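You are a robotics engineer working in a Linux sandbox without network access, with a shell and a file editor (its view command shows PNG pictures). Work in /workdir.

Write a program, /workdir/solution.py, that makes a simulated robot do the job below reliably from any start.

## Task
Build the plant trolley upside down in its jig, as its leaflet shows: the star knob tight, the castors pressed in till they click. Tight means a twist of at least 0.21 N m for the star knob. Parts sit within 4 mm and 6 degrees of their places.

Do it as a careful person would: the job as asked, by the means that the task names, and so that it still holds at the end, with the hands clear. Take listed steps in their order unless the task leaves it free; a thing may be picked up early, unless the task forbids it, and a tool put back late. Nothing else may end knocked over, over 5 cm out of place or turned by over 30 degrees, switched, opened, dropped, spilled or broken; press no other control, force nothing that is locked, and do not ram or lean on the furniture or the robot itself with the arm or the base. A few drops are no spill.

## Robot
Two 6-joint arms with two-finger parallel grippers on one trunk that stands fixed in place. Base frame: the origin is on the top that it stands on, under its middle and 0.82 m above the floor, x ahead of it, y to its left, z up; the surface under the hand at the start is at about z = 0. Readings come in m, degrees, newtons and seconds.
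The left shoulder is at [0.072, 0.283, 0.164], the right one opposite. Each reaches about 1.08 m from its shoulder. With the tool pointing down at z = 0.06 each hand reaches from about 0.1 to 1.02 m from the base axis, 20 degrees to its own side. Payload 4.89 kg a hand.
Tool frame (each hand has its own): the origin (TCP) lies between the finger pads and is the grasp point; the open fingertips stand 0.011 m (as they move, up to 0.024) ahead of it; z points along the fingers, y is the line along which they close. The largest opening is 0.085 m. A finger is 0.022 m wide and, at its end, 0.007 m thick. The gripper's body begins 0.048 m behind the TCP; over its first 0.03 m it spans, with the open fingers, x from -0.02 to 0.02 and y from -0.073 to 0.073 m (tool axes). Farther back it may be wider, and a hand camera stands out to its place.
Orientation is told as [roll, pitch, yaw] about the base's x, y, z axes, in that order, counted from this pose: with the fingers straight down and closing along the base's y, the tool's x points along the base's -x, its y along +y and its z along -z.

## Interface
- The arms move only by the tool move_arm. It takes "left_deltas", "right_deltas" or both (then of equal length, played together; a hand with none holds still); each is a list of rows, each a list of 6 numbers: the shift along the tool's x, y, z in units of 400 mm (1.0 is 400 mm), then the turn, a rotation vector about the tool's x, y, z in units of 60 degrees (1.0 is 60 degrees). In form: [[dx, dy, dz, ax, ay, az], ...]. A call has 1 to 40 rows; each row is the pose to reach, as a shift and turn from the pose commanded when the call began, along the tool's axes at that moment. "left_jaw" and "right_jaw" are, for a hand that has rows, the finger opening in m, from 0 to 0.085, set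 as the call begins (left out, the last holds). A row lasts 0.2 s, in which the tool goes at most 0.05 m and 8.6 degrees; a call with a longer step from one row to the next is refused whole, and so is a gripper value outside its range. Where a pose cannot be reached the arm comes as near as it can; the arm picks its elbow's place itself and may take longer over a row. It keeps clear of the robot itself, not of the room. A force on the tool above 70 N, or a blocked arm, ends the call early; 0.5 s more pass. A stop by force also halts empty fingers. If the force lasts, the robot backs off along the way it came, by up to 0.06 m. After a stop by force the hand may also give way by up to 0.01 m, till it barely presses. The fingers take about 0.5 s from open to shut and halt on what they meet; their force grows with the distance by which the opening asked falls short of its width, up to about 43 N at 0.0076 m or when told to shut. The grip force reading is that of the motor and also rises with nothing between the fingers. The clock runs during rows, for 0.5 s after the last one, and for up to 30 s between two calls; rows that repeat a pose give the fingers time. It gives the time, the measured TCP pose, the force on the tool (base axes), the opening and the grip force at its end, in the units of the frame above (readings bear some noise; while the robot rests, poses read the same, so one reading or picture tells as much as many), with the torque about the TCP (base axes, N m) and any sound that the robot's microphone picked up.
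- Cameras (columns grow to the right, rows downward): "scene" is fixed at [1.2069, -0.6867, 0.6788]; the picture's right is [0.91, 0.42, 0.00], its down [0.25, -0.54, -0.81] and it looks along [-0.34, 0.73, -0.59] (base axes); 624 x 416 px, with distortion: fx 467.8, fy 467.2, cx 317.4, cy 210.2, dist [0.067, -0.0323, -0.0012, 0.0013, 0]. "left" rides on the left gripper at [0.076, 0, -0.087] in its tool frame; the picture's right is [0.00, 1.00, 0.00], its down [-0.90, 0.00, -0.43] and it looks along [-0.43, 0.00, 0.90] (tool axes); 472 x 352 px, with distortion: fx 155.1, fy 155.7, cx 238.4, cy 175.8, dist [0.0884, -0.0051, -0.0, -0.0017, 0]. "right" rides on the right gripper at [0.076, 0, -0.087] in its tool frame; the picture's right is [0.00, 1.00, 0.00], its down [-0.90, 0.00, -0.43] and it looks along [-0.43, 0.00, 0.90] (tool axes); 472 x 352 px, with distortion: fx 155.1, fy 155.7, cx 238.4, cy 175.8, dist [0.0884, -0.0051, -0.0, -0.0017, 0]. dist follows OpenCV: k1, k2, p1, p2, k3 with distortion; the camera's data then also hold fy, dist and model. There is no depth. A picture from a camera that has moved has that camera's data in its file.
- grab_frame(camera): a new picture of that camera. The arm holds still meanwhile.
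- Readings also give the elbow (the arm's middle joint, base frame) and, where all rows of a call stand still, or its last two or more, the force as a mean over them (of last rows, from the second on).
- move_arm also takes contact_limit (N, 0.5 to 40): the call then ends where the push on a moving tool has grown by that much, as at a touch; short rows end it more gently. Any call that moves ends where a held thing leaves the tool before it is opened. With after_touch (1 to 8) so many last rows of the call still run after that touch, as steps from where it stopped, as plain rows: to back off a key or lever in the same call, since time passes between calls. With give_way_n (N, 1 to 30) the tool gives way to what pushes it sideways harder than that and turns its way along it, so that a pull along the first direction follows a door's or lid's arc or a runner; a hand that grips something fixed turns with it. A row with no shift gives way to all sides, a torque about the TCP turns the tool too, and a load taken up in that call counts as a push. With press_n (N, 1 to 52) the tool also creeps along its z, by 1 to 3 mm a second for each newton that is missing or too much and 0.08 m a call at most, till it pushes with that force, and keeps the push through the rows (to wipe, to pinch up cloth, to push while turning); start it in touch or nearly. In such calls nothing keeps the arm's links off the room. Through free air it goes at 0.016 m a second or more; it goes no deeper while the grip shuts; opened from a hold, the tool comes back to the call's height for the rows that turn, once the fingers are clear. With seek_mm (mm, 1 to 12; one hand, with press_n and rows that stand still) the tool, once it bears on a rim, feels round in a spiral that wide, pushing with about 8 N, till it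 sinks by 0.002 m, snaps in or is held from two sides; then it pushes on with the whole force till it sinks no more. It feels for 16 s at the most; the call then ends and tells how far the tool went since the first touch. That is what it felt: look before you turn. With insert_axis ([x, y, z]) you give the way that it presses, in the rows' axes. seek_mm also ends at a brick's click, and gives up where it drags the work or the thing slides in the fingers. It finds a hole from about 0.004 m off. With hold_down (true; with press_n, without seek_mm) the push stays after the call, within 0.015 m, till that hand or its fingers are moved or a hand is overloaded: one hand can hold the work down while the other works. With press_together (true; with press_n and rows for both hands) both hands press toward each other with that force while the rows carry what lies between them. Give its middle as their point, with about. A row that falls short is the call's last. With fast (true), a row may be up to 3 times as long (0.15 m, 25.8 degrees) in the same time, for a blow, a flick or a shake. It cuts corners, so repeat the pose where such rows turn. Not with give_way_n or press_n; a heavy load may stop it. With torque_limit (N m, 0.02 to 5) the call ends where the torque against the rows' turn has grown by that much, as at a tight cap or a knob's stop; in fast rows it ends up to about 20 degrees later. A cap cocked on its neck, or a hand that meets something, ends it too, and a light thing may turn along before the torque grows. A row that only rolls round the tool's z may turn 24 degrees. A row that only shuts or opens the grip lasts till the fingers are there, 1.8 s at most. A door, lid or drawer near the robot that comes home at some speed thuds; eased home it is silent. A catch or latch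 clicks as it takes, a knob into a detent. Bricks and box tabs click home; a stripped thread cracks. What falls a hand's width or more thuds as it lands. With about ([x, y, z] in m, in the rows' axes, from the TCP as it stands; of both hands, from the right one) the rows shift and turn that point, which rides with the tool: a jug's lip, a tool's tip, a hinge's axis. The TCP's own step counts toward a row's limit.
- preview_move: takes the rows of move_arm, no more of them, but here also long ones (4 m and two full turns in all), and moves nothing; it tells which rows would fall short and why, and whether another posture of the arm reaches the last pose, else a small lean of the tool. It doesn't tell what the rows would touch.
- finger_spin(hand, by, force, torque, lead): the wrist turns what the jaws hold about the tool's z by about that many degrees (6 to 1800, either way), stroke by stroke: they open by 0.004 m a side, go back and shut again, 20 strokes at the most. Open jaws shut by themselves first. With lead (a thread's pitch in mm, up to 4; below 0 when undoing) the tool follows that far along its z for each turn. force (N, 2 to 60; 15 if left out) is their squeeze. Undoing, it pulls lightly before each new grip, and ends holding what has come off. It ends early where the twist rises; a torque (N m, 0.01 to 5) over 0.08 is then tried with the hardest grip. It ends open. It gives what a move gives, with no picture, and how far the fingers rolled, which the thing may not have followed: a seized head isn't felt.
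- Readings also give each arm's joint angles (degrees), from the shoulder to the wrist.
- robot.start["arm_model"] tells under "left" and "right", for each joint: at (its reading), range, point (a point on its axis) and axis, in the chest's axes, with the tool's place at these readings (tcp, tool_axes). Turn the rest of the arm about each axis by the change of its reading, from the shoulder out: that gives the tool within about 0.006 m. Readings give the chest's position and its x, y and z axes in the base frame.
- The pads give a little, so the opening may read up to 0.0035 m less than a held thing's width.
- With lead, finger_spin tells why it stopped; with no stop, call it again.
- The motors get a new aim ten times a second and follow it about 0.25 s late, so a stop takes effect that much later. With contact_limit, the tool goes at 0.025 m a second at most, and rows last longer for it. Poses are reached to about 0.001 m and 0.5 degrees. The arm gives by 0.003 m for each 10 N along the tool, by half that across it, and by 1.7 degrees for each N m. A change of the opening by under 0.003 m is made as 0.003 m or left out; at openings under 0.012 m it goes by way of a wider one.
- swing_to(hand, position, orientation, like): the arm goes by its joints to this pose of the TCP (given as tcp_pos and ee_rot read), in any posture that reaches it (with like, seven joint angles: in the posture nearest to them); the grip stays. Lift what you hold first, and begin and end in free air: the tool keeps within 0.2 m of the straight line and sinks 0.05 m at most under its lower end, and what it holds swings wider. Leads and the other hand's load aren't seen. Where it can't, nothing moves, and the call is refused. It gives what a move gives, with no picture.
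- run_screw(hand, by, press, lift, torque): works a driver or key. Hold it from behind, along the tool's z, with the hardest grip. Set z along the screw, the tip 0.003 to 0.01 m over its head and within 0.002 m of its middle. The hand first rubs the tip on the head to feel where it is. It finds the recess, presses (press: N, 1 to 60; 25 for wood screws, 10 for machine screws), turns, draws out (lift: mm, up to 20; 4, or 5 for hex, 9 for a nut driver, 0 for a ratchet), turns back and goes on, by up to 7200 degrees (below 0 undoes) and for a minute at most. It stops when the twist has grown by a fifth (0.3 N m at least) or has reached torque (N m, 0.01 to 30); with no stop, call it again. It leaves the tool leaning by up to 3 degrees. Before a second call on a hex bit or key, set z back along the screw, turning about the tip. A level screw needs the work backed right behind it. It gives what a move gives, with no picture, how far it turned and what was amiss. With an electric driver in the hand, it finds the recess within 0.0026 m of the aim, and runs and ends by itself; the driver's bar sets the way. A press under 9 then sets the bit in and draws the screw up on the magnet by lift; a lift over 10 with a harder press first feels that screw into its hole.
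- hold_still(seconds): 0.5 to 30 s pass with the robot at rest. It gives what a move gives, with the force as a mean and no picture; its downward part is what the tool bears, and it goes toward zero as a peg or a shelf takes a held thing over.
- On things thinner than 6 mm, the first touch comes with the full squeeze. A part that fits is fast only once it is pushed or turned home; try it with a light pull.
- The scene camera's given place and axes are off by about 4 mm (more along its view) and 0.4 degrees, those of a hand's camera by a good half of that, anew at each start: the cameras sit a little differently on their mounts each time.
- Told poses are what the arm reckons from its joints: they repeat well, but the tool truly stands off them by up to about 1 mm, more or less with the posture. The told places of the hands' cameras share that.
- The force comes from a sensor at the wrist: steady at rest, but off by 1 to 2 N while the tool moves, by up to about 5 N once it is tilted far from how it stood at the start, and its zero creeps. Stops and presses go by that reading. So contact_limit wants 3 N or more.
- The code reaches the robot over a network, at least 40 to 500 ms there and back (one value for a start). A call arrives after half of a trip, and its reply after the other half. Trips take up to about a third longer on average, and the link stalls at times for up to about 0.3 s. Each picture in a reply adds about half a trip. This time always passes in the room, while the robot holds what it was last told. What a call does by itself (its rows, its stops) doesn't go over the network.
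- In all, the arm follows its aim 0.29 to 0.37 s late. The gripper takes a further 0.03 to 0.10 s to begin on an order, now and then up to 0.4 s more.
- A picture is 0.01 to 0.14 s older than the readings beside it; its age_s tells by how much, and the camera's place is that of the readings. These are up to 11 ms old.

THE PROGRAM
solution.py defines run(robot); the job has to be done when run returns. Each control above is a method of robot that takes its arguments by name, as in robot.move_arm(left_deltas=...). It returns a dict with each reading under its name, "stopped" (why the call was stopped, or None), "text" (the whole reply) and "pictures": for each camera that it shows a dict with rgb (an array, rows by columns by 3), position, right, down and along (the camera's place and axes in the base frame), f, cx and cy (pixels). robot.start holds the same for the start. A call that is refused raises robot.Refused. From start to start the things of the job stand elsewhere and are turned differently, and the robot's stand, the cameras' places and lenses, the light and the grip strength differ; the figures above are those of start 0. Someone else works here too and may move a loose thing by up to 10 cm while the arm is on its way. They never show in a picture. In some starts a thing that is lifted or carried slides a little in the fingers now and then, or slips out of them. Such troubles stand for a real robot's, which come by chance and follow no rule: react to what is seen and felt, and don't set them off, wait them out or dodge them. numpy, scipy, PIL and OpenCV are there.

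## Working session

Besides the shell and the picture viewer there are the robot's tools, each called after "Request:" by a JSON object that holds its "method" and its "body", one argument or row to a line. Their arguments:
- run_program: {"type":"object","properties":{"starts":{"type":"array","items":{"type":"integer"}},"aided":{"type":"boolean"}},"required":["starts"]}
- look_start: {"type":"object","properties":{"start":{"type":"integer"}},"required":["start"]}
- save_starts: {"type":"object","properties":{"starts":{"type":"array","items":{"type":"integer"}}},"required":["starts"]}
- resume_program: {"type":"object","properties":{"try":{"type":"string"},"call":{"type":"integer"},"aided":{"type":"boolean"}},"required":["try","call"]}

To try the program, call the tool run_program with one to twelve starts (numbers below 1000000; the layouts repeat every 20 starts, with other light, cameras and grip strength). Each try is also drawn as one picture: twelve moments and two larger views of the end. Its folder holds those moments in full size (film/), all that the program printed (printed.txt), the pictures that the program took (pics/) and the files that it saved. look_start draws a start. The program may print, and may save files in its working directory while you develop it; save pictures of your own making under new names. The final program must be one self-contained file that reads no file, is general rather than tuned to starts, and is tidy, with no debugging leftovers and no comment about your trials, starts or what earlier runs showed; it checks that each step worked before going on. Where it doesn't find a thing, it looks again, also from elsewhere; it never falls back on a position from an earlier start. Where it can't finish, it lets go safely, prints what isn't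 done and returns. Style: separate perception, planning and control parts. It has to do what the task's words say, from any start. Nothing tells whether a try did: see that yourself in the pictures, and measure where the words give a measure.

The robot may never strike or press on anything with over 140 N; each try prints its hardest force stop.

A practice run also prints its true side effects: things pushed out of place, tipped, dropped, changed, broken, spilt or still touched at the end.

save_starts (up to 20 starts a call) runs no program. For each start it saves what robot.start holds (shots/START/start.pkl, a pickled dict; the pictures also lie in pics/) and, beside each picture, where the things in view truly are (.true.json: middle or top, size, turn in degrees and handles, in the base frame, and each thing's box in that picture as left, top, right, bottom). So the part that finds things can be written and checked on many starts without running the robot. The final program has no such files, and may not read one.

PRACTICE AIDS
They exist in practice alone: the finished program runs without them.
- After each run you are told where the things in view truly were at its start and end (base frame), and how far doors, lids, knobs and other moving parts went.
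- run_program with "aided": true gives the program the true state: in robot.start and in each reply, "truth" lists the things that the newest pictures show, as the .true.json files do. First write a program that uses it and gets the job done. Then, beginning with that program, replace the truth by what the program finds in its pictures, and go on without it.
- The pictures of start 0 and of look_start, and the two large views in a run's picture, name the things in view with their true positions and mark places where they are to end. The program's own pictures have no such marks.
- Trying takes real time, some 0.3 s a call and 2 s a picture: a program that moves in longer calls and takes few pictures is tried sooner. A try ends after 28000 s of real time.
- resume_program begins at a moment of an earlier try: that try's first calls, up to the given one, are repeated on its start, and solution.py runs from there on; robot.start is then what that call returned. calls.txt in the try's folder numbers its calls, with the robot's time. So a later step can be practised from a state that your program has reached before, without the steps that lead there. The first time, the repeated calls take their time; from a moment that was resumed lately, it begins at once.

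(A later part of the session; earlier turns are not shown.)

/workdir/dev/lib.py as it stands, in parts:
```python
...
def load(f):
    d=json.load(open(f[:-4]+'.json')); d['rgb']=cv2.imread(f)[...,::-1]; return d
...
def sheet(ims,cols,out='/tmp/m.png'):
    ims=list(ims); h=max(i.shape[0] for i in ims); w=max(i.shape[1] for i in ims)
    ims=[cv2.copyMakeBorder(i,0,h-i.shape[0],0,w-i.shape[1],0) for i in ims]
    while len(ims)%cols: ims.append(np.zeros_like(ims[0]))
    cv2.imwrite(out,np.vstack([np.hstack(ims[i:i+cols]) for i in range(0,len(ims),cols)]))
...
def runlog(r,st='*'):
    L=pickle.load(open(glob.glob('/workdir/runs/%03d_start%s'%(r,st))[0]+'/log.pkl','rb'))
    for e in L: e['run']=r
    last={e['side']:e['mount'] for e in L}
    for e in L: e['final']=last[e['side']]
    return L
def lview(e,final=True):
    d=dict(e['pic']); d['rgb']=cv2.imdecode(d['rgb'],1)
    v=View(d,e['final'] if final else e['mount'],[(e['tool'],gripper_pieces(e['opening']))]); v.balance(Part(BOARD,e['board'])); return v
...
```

```bash
cd /workdir && cat dev/tail.py dev/tail_drop.py dev/lib.py dev/ed.py; ls dev runs
```

```text
# ---------------- DEV ONLY ----------------
import pickle, time, traceback, sys
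np.set_printoptions(precision=1, suppress=True, linewidth=200)
LOG = []
NAMES = {'studded beam': 'studded beam', 'cross beam': 'cross beam', 'washer': 'wide washer', 'star knob': 'star knob', 'end guard': 'end guard', 'socket': 'castor socket', 'castor': 'twin castor'}
def true_pose(kind, t):
    c = np.array(t['centre'], float); mid = (kind.low + kind.high) / 2
    if kind is STUDDED_BEAM: mid = np.array([0, 0, -0.006])
    return frame(*c, yaw=t['yaw'], pitch=t['tilt'] if kind is CASTOR and t['tilt'] < 4 else 0) @ frame(*-mid)
class Rec:
    def __init__(s, r): s.r = r; s.start = r.start; s.n = 0; s.truth = []; s.t = 0; s.last = None; s.calls = open('trace.txt', 'w'); s.log = open('log.txt', 'w'); s.Refused = r.Refused
    def __getattr__(s, name):
        def call(**kw):
            o = getattr(s.r, name)(**kw); s.n += 1
            if name == 'grab_frame':
                s.truth = o.get('truth', []); print(s.n, name, kw, file=s.calls); return o
            s.t = o['time']; s.last = o
            side = kw.get('hand') or ('left' if 'left_deltas' in kw else 'right')
            extra = [l[:170] for l in o['text'].split('\n') if l and not l.startswith(('left_', 'right_', 'chest', 'time', 'left joints', 'right joints', 'truth')) and 'as much as was asked' not in l]
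            k = {a: (len(b) if 'deltas' in a else round(b, 4) if isinstance(b, float) else b) for a, b in kw.items() if a != 'insert_axis'}
            print(s.n, '%.1f' % s.t, name, k, o[side + '_tcp_pos'], o[side + '_ee_rot'], 'F', o[side + '_ft_force'], 'T', o[side + '_torque'], 'w', o[side + '_width'], 'j7', o[side + '_joint angles'][6], extra or '', file=s.calls, flush=True)
            odd = [e for e in extra if not any(w in e for w in ('force on the tool changed', 'sank and bears', 'strokes', 'camera', 'picture', 'stops so far'))]
            if odd: say('   !', name, odd, loud=any(not any(w in e for w in ('since the first touch', 'fingers rolled', 'heard: snap', 'rose to the torque')) for e in odd))
            return o
        return call
JOB = None
def say(*a, loud=False):
    for f in [JOB.robot.log] + [sys.stdout] * bool(loud): print('[%d %.0f]' % (JOB.robot.n, JOB.robot.t), *a, flush=True, file=f)
def mm(v): return np.round(np.asarray(v) * 1000, 1)
def nearest_truth(kind, pose):
    ts = [t for t in JOB.robot.truth if t['name'] == NAMES.get(kind.name)]
    return min(ts, key=lambda t: length(np.array(t['centre']) - place(Part(kind, pose).box.pose)), default=None)
def truth_gap(kind, pose):
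    t = nearest_truth(kind, pose)
    if t is None: return None
    d = np.array(t['centre']) - place(Part(kind, pose).box.pose) - (0, 0, 0.006 * (kind is STUDDED_BEAM))
    return d, 0 if kind.turns is ROUND or kind is KNOB else (t['yaw'] - heading(pose) + 180 / len(kind.turns)) % (360 / len(kind.turns)) - 180 / len(kind.turns), t['tilt'] - tilt(pose)
def vs_truth(kind, pose):
    g = truth_gap(kind, pose)
    return 'no truth' if g is None else 'true-est %s dyaw %.0f dtilt %.0f' % (mm(g[0]), g[1], g[2])
def off(kind, pose):
    g = truth_gap(kind, pose); return g is not None and (length(g[0]) > 0.0045 or abs(g[1]) > 4 or abs(g[2]) > 4)
def wrap(cls, name):
    def deco(f):
        old = getattr(cls, name); setattr(cls, name, lambda self, *a, **k: f(old, self, *a, **k))
    return deco
def dump_part(p): return (p.kind.name, p.pose.copy(), p.fitted)
@wrap(Hand, 'picture')
def _(old, self):
    pic = old(self); w = JOB.world; fr = sys._getframe(3)
    loc = fr.f_locals; part = loc.get('part'); seat = loc.get('seat')
    d = dict(pic); d['rgb'] = cv2.imencode('.png', np.asarray(pic['rgb']))[1]
    LOG.append(dict(n=JOB.robot.n, side=self.side, pic=d, tool=self.pose.copy(), opening=self.opening, tag=fr.f_code.co_name, mount=JOB.mounts[self.side].copy(),
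                    load=(w.parts.index(self.load.part), self.load.hold.copy()) if self.load else None, truth=JOB.robot.truth, parts=[dump_part(p) for p in w.parts],
                    part=w.parts.index(part) if part in w.parts else None, seat=(w.parts.index(seat.base), seat.offset) if seat else None, board=w.board.pose.copy(), leaflet=w.leaflet.pose.copy()))
    return pic
@wrap(Job, 'take_stock')
def _(old, self, views):
    r = old(self, views)
    say('stock', r, [(p.kind.name, np.round(place(p.pose)[:2], 3).tolist(), round(heading(p.pose))) for p in self.world.parts], loud=not r); return r
@wrap(Job, 'survey')
def _(old, self):
    r = old(self); say('board', mm(place(self.world.board.pose)), 'leaflet', mm(place(self.world.leaflet.pose)), round(heading(self.world.leaflet.pose), 1)); return r
_cal = calibrate
def calibrate(views, marks):
    r = _cal(views, marks); say('mount', mm(r[0][:3]), np.round(np.degrees(r[0][3:]), 2).tolist(), r[1:]); return r
_fit = fit; LAST = [0]
def fit(*a, **k):
    r = _fit(*a, **k); LAST[0] = r[1]; return r
@wrap(Job, 'sight')
def _(old, self, view, part, *a, **k):
    before = part.pose.copy(); ok = old(self, view, part, *a, **k)
    say('sight', part.kind.name, ok, '%.2f' % LAST[0], 'moved', mm(place(part.pose) - place(before)), '%.1f' % wrapped(heading(part.pose) - heading(before)), vs_truth(part.kind, part.pose), loud=not ok or off(part.kind, part.pose))
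    return ok
@wrap(Job, 'inspect')
def _(old, self, hand, view):
    before = hand.load.hold.copy(); r = old(self, hand, view); part = hand.load.part
    say('held', part.kind.name, '%.2f' % r, 'shift', mm(place(hand.load.hold) - place(before)), 'turn', np.degrees(twist_between(before, hand.load.hold)[3:]), vs_truth(part.kind, part.pose), loud=r < 0.5 or off(part.kind, part.pose)); return r
@wrap(Job, 'hover')
def _(old, self, hand, goal):
    old(self, hand, goal); say('hover miss', mm(place(hand.pose) - place(goal)), np.degrees(twist_between(goal, hand.pose)[3:]), 'lean %.0f' % (180 - tilt(goal)))
@wrap(Job, 'lower')
def _(old, self, hand, goal, *a):
    try: return old(self, hand, goal, *a)
    finally: say('lowered', mm(place(hand.pose) - place(goal)))
@wrap(Job, 'pick')
def _(old, self, tr):
    say('== pick', tr.part.kind.name, tr.side, mm(place(tr.part.pose))); h = old(self, tr); say('gripped w', h.opening); return h
@wrap(Job, 'search')
def _(old, self, part):
    try: return old(self, part)
    finally: say('searched', part.kind.name, not part.lost, mm(place(part.pose)), 'yaw %.0f tilt %.0f' % (heading(part.pose), tilt(part.pose)), vs_truth(part.kind, part.pose), [(t['centre'], t['yaw'], t['tilt']) for t in self.robot.truth if t['name'] == NAMES[part.kind.name]], loud=True)
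@wrap(Job, 'recover')
def _(old, self, setback):
    say('recover:', setback, loud=True); return old(self, setback)
@wrap(Hand, 'press')
def _(old, self, *a):
    z = self.height; r = old(self, *a); say('press', r, 'F', self.force, 'sank', mm(z - self.height), loud=not r); return r
def run(robot):
    global JOB
    rec = Rec(robot); JOB = Job(rec); t0 = time.time()
    try: JOB.build()
    except Exception as e:
        if isinstance(e, (Stuck, Setback)): say('FAILED', repr(e), loud=True)
        else: traceback.print_exc(file=sys.stdout)
        for cam in ('left', 'right', 'scene'):
            rec.grab_frame(camera=cam)
    finally:
        pickle.dump(LOG, open('log.pkl', 'wb')); say('real %.0f s' % (time.time() - t0), loud=True)

def _build(self):
    rng = np.random.default_rng(DROP_SEED)
    self.survey(); W = self.world
    studded = W.all(STUDDED_BEAM)[0]
    cross = self.install(Seat(CROSS_BEAM, studded, frame(yaw=90)))
    c = place(studded.pose)
    ends = [c + (0, 0.115, 0), c + (-0.115, 0, 0), c + (0, -0.115, 0), c + (0.115, 0, 0)]
    jobs = [(k, e) for k in (CASTOR, SOCKET) for e in ends] + [(KNOB, c), (WASHER, c), (GUARD, ends[1]), (GUARD, ends[2])]
    done = []
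    for kind, end in jobs:
        try:
            parts = [p for p in W.loose(kind) if p not in done]
            tr = self.planner.best_transfer(parts, frame(*end[:2], 0.045))
            if tr is None: say('no transfer', kind.name, loud=True); continue
            done.append(tr.part)
            hand = self.pick(tr); part = tr.part
            look = frame(*end[:2], 0.045, yaw=tr.seat_turn) @ inverse(hand.load.hold) @ LOOK_OFFSET
            path = self.planner.route(hand.side, hand.aim, look, hand.opening, hand.load)
            k = int(rng.integers(max(1, len(path) // 3), max(2, len(path) - 1)))
            hand.travel(path[:k]); hold = hand.load.hold; hand.load = None
            rest = path[k:k + 4]
            at = hand.pose @ hold
            hand.command(rest, kind.width + 0.008)
            part.pose = frame(*place(at)[:2], W.floor + kind.stands)
            pt = place(at) * (1, 1, 0) + UP * W.floor
            self.overview(pt, 90); self.overview(pt, -90)
            known = [place(p.box.pose) for p in W.parts if p is not part]
            ts = [t for t in self.robot.truth if t['name'] == NAMES[kind.name] and min(length(np.array(t['centre']) - q) for q in known) > 0.012]
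            say('DROP', kind.name, 'from', mm(place(at)), 'lean %.0f' % (180 - tilt(hand.pose)), ts, loud=True)
            if not ts: continue
            t = min(ts, key=lambda t: length(np.array(t['centre']) - pt))
            part.pose = frame(*t['centre'], yaw=t['yaw']) @ frame(*-(kind.low + kind.high) / 2)
            for yaw in (100, 0, -100):
                opts = {s: self.planner.viewpoint(s, np.array(t['centre']), 0.09, [yaw]) for s in SIDES}
                side = min(SIDES, key=lambda s: opts[s][1] + (s != hand.side) * 3)
                if np.isfinite(opts[side][1]):
                    self.go(self.hands[side], opts[side][0], FULL_OPENING); self.closeup(self.hands[side], part)
        except Setback as e:
            say('setback', e, loud=True)
            for h in self.hands.values(): h.load = None
    self.scan((-0.36, -0.2, 0.0, 0.2, 0.36), -0.02)
def _closeup(self, hand, part): return self.look(hand)
_closeup.__code__ = _closeup.__code__.replace(co_name='closeup')
Job.closeup = _closeup
Job.build = _build
DROP_SEED = 1
import glob, json, os, pickle, sys, cv2, numpy as np
src=''.join(open(f).read() for f in sorted(glob.glob('/workdir/src/[0-9]_*.py')))
open('/tmp/sol_dev.py','w').write(src); sys.path.insert(0,'/tmp')
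from sol_dev import *
import sol_dev as S
np.set_printoptions(precision=4,suppress=True,linewidth=170)
def load(f):
    d=json.load(open(f[:-4]+'.json')); d['rgb']=cv2.imread(f)[...,::-1]; return d
CAMT=np.eye(4); CAMT[:3,:3]=np.array([[0,1,0],[-0.902,0,-0.4316],[-0.4316,0,0.902]]).T; CAMT[:3,3]=CAMERA_IN_TOOL
BRD=Part(BOARD,frame(0.855,0.09,0.012))
def hview(f,w=0.085,mount=np.zeros(6)):
    v=View(load(f),mount); v.tool=v.told@inverse(CAMT); v.screens=[(v.tool,gripper_pieces(w))]; v.balance(BRD); return v
def overlay(v,items,sc=5,half=45,centre=None,label=''):
    if centre is None:
        k,p=items[0]; centre=v.project(carried(p,[(k.low+k.high)/2]))[0]
    x0,y0=np.round(centre-half).astype(int)
    M=np.array([[sc,0,(0.5-x0)*sc-0.5],[0,sc,(0.5-y0)*sc-0.5]],float)
    im=cv2.warpAffine(np.clip(v.rgb,0,255).astype(np.uint8)[...,::-1].copy(),M,(2*half*sc,2*half*sc),flags=cv2.INTER_CUBIC)
    for k,p in items:
        o=outline_of(v,k,p)
        if not len(o.points): continue
        px=v.project(carried(p,o.points)); g,t=nearest_edges(v,px,o,1.5)
        for q,gg,tt in zip(px,g,t):
            cv2.circle(im,tuple(int(a) for a in np.round(M@[q[0],q[1],1])),1,(0,255,255) if tt>0.5 and abs(gg)<0.9 else (0,0,255),-1)
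    cv2.putText(im,label,(3,14),0,0.45,(255,0,255),1)
    return im
def sheet(ims,cols,out='/tmp/m.png'):
    ims=list(ims); h=max(i.shape[0] for i in ims); w=max(i.shape[1] for i in ims)
    ims=[cv2.copyMakeBorder(i,0,h-i.shape[0],0,w-i.shape[1],0) for i in ims]
    while len(ims)%cols: ims.append(np.zeros_like(ims[0]))
    cv2.imwrite(out,np.vstack([np.hstack(ims[i:i+cols]) for i in range(0,len(ims),cols)]))
KINDS={k.name:k for k in LOOSE_KINDS+(STUDDED_BEAM,)}
NAMES = {'studded beam':'studded beam','cross beam': 'cross beam', 'washer': 'wide washer', 'star knob': 'star knob', 'end guard': 'end guard', 'socket': 'castor socket', 'castor': 'twin castor'}
def runlog(r,st='*'):
    L=pickle.load(open(glob.glob('/workdir/runs/%03d_start%s'%(r,st))[0]+'/log.pkl','rb'))
    for e in L: e['run']=r
    last={e['side']:e['mount'] for e in L}
    for e in L: e['final']=last[e['side']]
    return L
def lview(e,final=True):
    d=dict(e['pic']); d['rgb']=cv2.imdecode(d['rgb'],1)
    v=View(d,e['final'] if final else e['mount'],[(e['tool'],gripper_pieces(e['opening']))]); v.balance(Part(BOARD,e['board'])); return v
def lparts(e): return [Part(KINDS[n],p.copy(),f) for n,p,f in e['parts']]
def mm(v): return np.round(np.asarray(v)*1000,1)
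import os; os.chdir('/workdir')
H,P,G,C,J=['src/'+f for f in ('0_head.py','1_perception.py','2_planning.py','3_control.py','4_job.py')]
def sub(f,a,b,n=1):
    s=open(f).read(); assert s.count(a)>=1,(f,a); open(f,'w').write(s.replace(a,b) if n==0 else s.replace(a,b,n))
def between(f,a,b,new):
    s=open(f).read(); i=s.index(a); j=s.index(b,i) if b else len(s); open(f,'w').write(s[:i]+new+s[j:])
dev:
base.py
c0.npy
e1.py
e2.py
e3.py
e4.py
e5.py
e6.py
ed.py
geo.py
held.py
kin.py
lib.py
mont.py
p1.py
p2.py
p3.py
p4.py
p5.py
p6.py
q1.py
q10.py
q11.py
q12.py
q13.py
q2.py
q3.py
q4.py
q5.py
q6.py
q7.py
q8.py
q9.py
r1.py
r2.py
r3.py
r4.py
r5.py
r6.py
r7.py
r8.py
reg.py
runs.txt
show.py
t1.py
t2.py
t3.py
t4.py
t5.py
tail.py
tail_drop.py
tail_survey.py

runs:
002_start1
003_start0
004_start0
005_start0
006_start0
007_start0
008_start0
009_start0
010_start0
011_start19
012_start19
013_start19
013_start3
013_start8
014_start100
014_start101
014_start102
014_start103
015_start104
```

```bash
cd /workdir && cat dev/p4.py dev/r4.py dev/held.py dev/q6.py; python3 -c "
import pickle,numpy as np
s=pickle.load(open('shots/0/start.pkl','rb'))
m=s['arm_model']['left']
for k,v in m.items(): print(k,np.round(v,3).tolist())
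"; cat runs/015_start104/log.txt | grep DROP | cut -c1-260
```

```text
from lib import *
import time
def world(cx,cy):
    W=World(Part(BOARD,frame(0.855,0.09,0.012)),Part(LEAFLET,frame(cx+0.0965,cy,0,0,59)))
    P=W.parts
    P+=[Part(STUDDED_BEAM,frame(0.855,0.09,0.036,90),True),Part(CROSS_BEAM,frame(0.855,-0.125,0.036)),Part(WASHER,frame(0.95,0.2,0.027)),Part(KNOB,frame(0.76,0.2,0.033,90))]
    P+=[Part(GUARD,frame(x,y,0.03,a)) for x,y,a in[(0.82,-0.207,180),(0.82,-0.295,-90),(0.93,-0.207,90),(0.93,-0.295,180)]]
    P+=[Part(SOCKET,frame(0.955,0.305+0.06*k,0.04)) for k in range(4)]+[Part(CASTOR,frame(x,y,0.0355,90)) for x in(0.755,0.84) for y in(0.34,0.455)]
    W.racks=[Box.around(p.pose,(-0.06,-0.02,-0.03),(0.06,0.02,0)) for p in W.loose(CASTOR)]+[Box.around(p.pose,(-0.025,-0.025,-0.03),(0.025,0.025,-0.0115)) for p in W.loose(SOCKET)]
    return W
def desc(pl,side,T,part):
    m=pl.margins(side,T[None],part.kind.width+0.018,part); z=T[:3,2]
    return '%s lean %2.0f az %4.0f cam %4.0f reach %3.0f roll %3.0f link %3.0f hand %2.0f'%(np.round(place(T),3),np.degrees(np.arccos(-z[2])),np.degrees(np.arctan2(z[1],z[0])),heading(T),m[0][0]*1e3,m[1][0],m[2][0]*1e3,m[3][0]*1e3)
if __name__=='__main__':
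  st=pickle.load(open('/workdir/shots/0/start.pkl','rb'))
  for cx,cy in [(0.593,0.137),(0.58,0.046)][:int(sys.argv[1])]:
    W=world(cx,cy); pl=Planner(st,W); stud=W.parts[0]
    def inst(seat):
        t0=time.time(); parts=W.loose(seat.kind); t=pl.best_transfer(parts,seat.pose)
        if t is None:
            f,stop=pl.relay(parts,seat.pose); print('  relay',f.side,desc(pl,f.side,f.pick,f.part),'->',desc(pl,f.side,stop@frame(yaw=f.seat_turn)@f.grip,f.part)); f.part.pose=stop
            t=pl.best_transfer([f.part],seat.pose)
        g=seat.pose@frame(yaw=t.seat_turn)
        print(seat.kind.name[:6],t.side[0],desc(pl,t.side,t.pick,t.part),'->',desc(pl,t.side,g@t.grip,t.part),'%.1f %.1fs'%(t.cost,time.time()-t0))
        t.part.pose=g; t.part.fitted=True; return t.part
    cross=inst(Seat(CROSS_BEAM,stud,frame(yaw=90))); cross.pose=stud.pose@frame(yaw=90)
    inst(Seat(WASHER,stud,frame(z=0.003))); inst(Seat(KNOB,stud,frame(z=0.024)))
    ends=[(cross,180),(stud,0),(cross,0),(stud,180)]
    gs=[inst(Seat(GUARD,b,frame(yaw=y)@frame(x=0.115,z=0.003))) for b,y in ends]
    ss=[inst(Seat(SOCKET,g,frame(z=0.006))) for g in gs]
    for s,(b,_) in zip(ss,ends): inst(Seat(CASTOR,s,frame(yaw=heading(b.pose)-heading(s.pose))))
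from lib import *
import time
L=runlog(int(sys.argv[1])); cl=[e for e in L if e['tag']=='closeup']; ims=[]; mode=sys.argv[2]
groups=[]
for e in cl:
    if not groups or groups[-1][0]['part']!=e['part']: groups.append([])
    groups[-1].append(e)
for i in (map(int,sys.argv[3:]) if sys.argv[3:] else range(len(groups))):
    es=groups[i]; j=[k for k,e in enumerate(L) if e is es[0]][0]
    P=lparts(es[0]); p=P[es[0]['part']]; dropped={g[0]['part'] for g in groups[:i+1]}
    others=[o for k,o in enumerate(P) if k not in dropped and o.box.distance(place(p.pose))<0.1]
    W=World(Part(BOARD,es[0]['board']),Part(LEAFLET,es[0]['leaflet']),others)
    c=place(p.box.pose); t=min([t for t in es[-1]['truth'] if t['name']==NAMES[p.kind.name]],key=lambda t:length(np.array(t['centre'])-c))
    if mode=='far': es=L[j-2:j]
    if mode=='all': es=es+L[j-2:j]
    views=[lview(e).among(others) for e in es]
    t0=time.time(); q,m=find_tumbled(views,p.kind,c+(0.005,-0.005,0.005),W)
    print(i,p.kind.name,'true tilt',t['tilt'],'%.1f s'%(time.time()-t0),len(views))
    for m,s2,q in DEBUG[:3]: print('    m %.2f cover %.2f tilt %.0f'%(m,s2,tilt(q)),mm(np.array(t['centre'])-carried(q,[p.kind.middle])[0]),'bottom',mm(Part(p.kind,q).bottom))
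    ims+=[overlay(v,[(p.kind.whole,DEBUG[0][2])],3,42) for v in views[:2]]
sheet(ims,6)
from lib import *
import time
RUNS=eval(open('/workdir/dev/runs.txt').read()); ims=[]
for r,st in RUNS:
    for e in runlog(r,st):
        if not e['load'] or (sys.argv[1:] and lparts(e)[e['load'][0]].kind.name not in sys.argv[1:]): continue
        P=lparts(e); v=lview(e); p=P[e['load'][0]]; hold=e['load'][1].copy()
        hold[1,3]-=carried(hold,[p.kind.middle])[0,1]
        t0=time.time(); h,m,slid=find_held(v,e['tool'],Load(p,hold))
        b=max(DEBUG[1:],key=lambda i:i[1]); q=e['tool']@h
        ts=[t for t in e['truth'] if t['name']==NAMES[p.kind.name]]; c=carried(q,[p.kind.middle])[0]; t=min(ts,key=lambda t:length(np.array(t['centre'])-c))
        f=lambda h:'%s %3.0f'%(mm(carried(h,[p.kind.middle])[0]-carried(hold,[p.kind.middle])[0]),np.degrees(Rotation.from_matrix(h[:3,:3]@hold[:3,:3].T).as_rotvec()[1]))
        print('%d/%d:%d %-10s %s nom %.2f %s | alt %.2f %s | true-est %s tilt %d/%.0f'%(r,st,e['n'],p.kind.name,'SLID' if slid else '    ',DEBUG[0][1],f(DEBUG[0][0]),b[1],f(b[0]),mm(np.array(t['centre'])-c),t['tilt'],tilt(q)))
        if slid or m<0.55: ims.append(overlay(v,[(p.kind.whole,q)],3,50,label='%d:%d %.2f'%(st,e['n'],m)))
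sheet(ims,5)
from lib import *
import time
from p4 import world
T=world(0.59,0.1)
for st in map(int,sys.argv[2:]):
    L=[e for e in runlog(int(sys.argv[1]),st) if e['n']<45][:14]
    e=L[0]; W=World(Part(BOARD,e['board']),Part(LEAFLET,e['leaflet'])); views=[lview(x,False) for x in L]
    t0=time.time(); marks=find_marks(views[:8],W); print(st,'marks',len(marks),[(k.name[0],round(min(length(place(p)-place(q.pose@frame(x=x))) for q in T.parts for x in((-0.115,0.115) if 'beam' in q.kind.name else (0,)))*1000)) for k,p in marks],'%.0fs'%(time.time()-t0))
    for side in SIDES:
        m=calibrate([v for v,x in zip(views,L) if x['side']==side],marks); print('  ',side,mm(m[0][:3]),np.degrees(m[0][3:]).round(2),m[1:])
    views=views[:8]
    old=W.board.pose; W.board.pose=fit_sheet(views,BOARD,old); W.leaflet.pose=W.board.pose@inverse(old)@W.leaflet.pose
    l2=fit([v for v in views],LEAFLET,W.leaflet.pose,(0.004,0.004,0,0,0,1),reaches=(4.,3.,2.))
    print('   board',mm(place(old)),mm(place(W.board.pose)),'leaf',mm(place(W.leaflet.pose)),mm(place(l2[0])),round(heading(l2[0]),1),round(l2[1],2))
    for k in LOOSE_KINDS:
        t0=time.time(); f=find_parts(views,k,W); s=''
        for p,m in f:
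            t=min([q for q in T.parts if q.kind is k or (k is CROSS_BEAM and q.kind is STUDDED_BEAM)],key=lambda q:length(place(q.pose)-place(p)))
            d=length(place(t.pose)-place(p)); dy=0 if k.turns is ROUND or k is KNOB else abs((heading(p)-heading(t.pose)+180/len(k.turns))%(360/len(k.turns))-180/len(k.turns))
            s+=' %.2f%s'%(m,'#%d'%T.parts.index(t) if d<0.008 and dy<10 else '!!(%.0f,%.0f)'%(d*1000,dy))
        print('   %-10s %.0fs'%(k.name,time.time()-t0),s)
at [-4.99, 8.06, 0.0, 88.38, 96.45, 89.98, -5.06]
range [[-170.0, 170.0], [-95.0, 112.0], [0.0, 0.0], [2.0, 164.0], [-66.0, 273.0], [-170.0, 170.0], [-175.0, 175.0]]
point [[0.06, 0.42, 0.0], [0.072, 0.282, 0.0], [0.072, 0.282, 0.0], [0.12, 0.418, 0.421], [0.508, 0.452, 0.377], [0.519, 0.326, 0.377], [0.619, 0.334, 0.277]]
axis [[0.0, 0.0, -1.0], [-0.087, 0.996, 0.0], [0.0, 0.0, 0.0], [-0.087, 0.996, 0.0], [0.087, -0.996, 0.0], [0.996, 0.087, 0.0], [-0.0, 0.0, 1.0]]
[69 170] DROP castor from [832.7 309.1 136.5] lean 0 [{'name': 'twin castor', 'centre': [0.872, 0.268, 0.032], 'size': [0.044, 0.038, 0.066], 'yaw': -59.0, 'tilt': 85, 'foot_top_z': [0.008, 0.057]}]
[91 214] DROP castor from [801.3 243.  136.5] lean 0 [{'name': 'twin castor', 'centre': [0.836, 0.276, 0.031], 'size': [0.044, 0.038, 0.066], 'yaw': -30.0, 'tilt': 90, 'foot_top_z': [0.012, 0.05]}]
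[113 258] DROP castor from [807.3  29.4 115.8] lean 0 [{'name': 'twin castor', 'centre': [0.893, 0.036, 0.032], 'size': [0.044, 0.038, 0.066], 'yaw': 16.0, 'tilt': 83, 'foot_top_z': [0.006, 0.058]}]
[135 304] DROP castor from [891.3  89.2 116. ] lean 8 [{'name': 'twin castor', 'centre': [0.978, 0.179, 0.036], 'size': [0.044, 0.038, 0.066], 'yaw': -6.0, 'tilt': 118, 'foot_top_z': [0.002, 0.071]}]
[157 346] DROP socket from [953.5 428.2 102.7] lean 8 [{'name': 'castor socket', 'centre': [0.996, 0.424, 0.025], 'size': [0.023, 0.022, 0.026], 'yaw': 88.0, 'tilt': 180, 'foot_top_z': [0.012, 0.038]}]
[179 388] DROP socket from [892.5 396.1 104.8] lean 0 [{'name': 'castor socket', 'centre': [0.878, 0.371, 0.025], 'size': [0.023, 0.022, 0.026], 'yaw': 83.0, 'tilt': 0, 'foot_top_z': [0.012, 0.038]}]
[201 431] DROP socket from [840.6  55.1 122.1] lean 4 [{'name': 'castor socket', 'centre': [0.841, 0.052, 0.049], 'size': [0.023, 0.022, 0.026], 'yaw': 58.0, 'tilt': 0, 'foot_top_z': [0.036, 0.062]}]
[223 473] DROP socket from [928.5 196.   88.4] lean 8 [{'name': 'castor socket', 'centre': [0.911, 0.177, 0.021], 'size': [0.023, 0.022, 0.026], 'yaw': 114.0, 'tilt': 77, 'foot_top_z': [0.003, 0.039]}]
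[245 511] DROP star knob from [785.6 183.   87.3] lean 0 [{'name': 'star knob', 'centre': [0.79, 0.145, 0.023], 'size': [0.033, 0.031, 0.021], 'yaw': 82.0, 'tilt': 180, 'foot_top_z': [0.012, 0.033]}]
[267 549] DROP washer from [903.5 176.   80.8] lean 4 [{'name': 'wide washer', 'centre': [0.896, 0.167, 0.018], 'size': [0.03, 0.03, 0.003], 'yaw': 22.0, 'tilt': 20, 'foot_top_z': [0.01, 0.026]}]
[291 599] DROP end guard from [719.4  23.4 107.6] lean 0 [{'name': 'end guard', 'centre': [0.714, 0.027, 0.021], 'size': [0.052, 0.051, 0.018], 'yaw': 8.0, 'tilt': 0, 'foot_top_z': [0.012, 0.03]}]
[312 636] DROP end guard from [ 816.2 -115.8   97.2] lean 0 [{'name': 'end guard', 'centre': [0.82, -0.104, 0.021], 'size': [0.052, 0.051, 0.018], 'yaw': -101.0, 'tilt': 0, 'foot_top_z': [0.012, 0.03]}]Traceback (most recent call last):
  File "<string>", line 5, in <module>
    for k,v in m.items(): print(k,np.round(v,3).tolist())
                                  ~~~~~~~~^^^^^
    return _wrapfunc(a, 'round', decimals=decimals, out=out)
    return _wrapit(obj, method, *args, **kwds)
    result = getattr(arr, method)(*args, **kwds)
numpy._core._exceptions._UFuncOutputCastingError: Cannot cast ufunc 'multiply' output from dtype('float64') to dtype('bool') with casting rule 'same_kind'
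```

```bash
cd /workdir/dev && cat > /tmp/v1.py <<'E'
import sys; sys.path.insert(0,'/workdir/dev')
from lib import *
L=runlog(15)
es=L[-10:]
print([(e['n'],e['tag'],e['side']) for e in L][-14:])
ims=[np.clip(lview(e).rgb,0,255).astype(np.uint8)[...,::-1] for e in (es[1],es[2],es[3],es[4],es[5],es[6])]
sheet(ims,3)
E
python3 /tmp/v1.py
```

```text
[(312, 'overview', 'right'), (315, 'closeup', 'right'), (317, 'closeup', 'right'), (319, 'closeup', 'right'), (322, 'overview', 'right'), (324, 'overview', 'right'), (327, 'overview', 'left'), (329, 'overview', 'left'), (331, 'overview', 'left'), (334, 'overview', 'left'), (336, 'overview', 'left'), (338, 'overview', 'left'), (341, 'overview', 'right'), (343, 'overview', 'right')]
```

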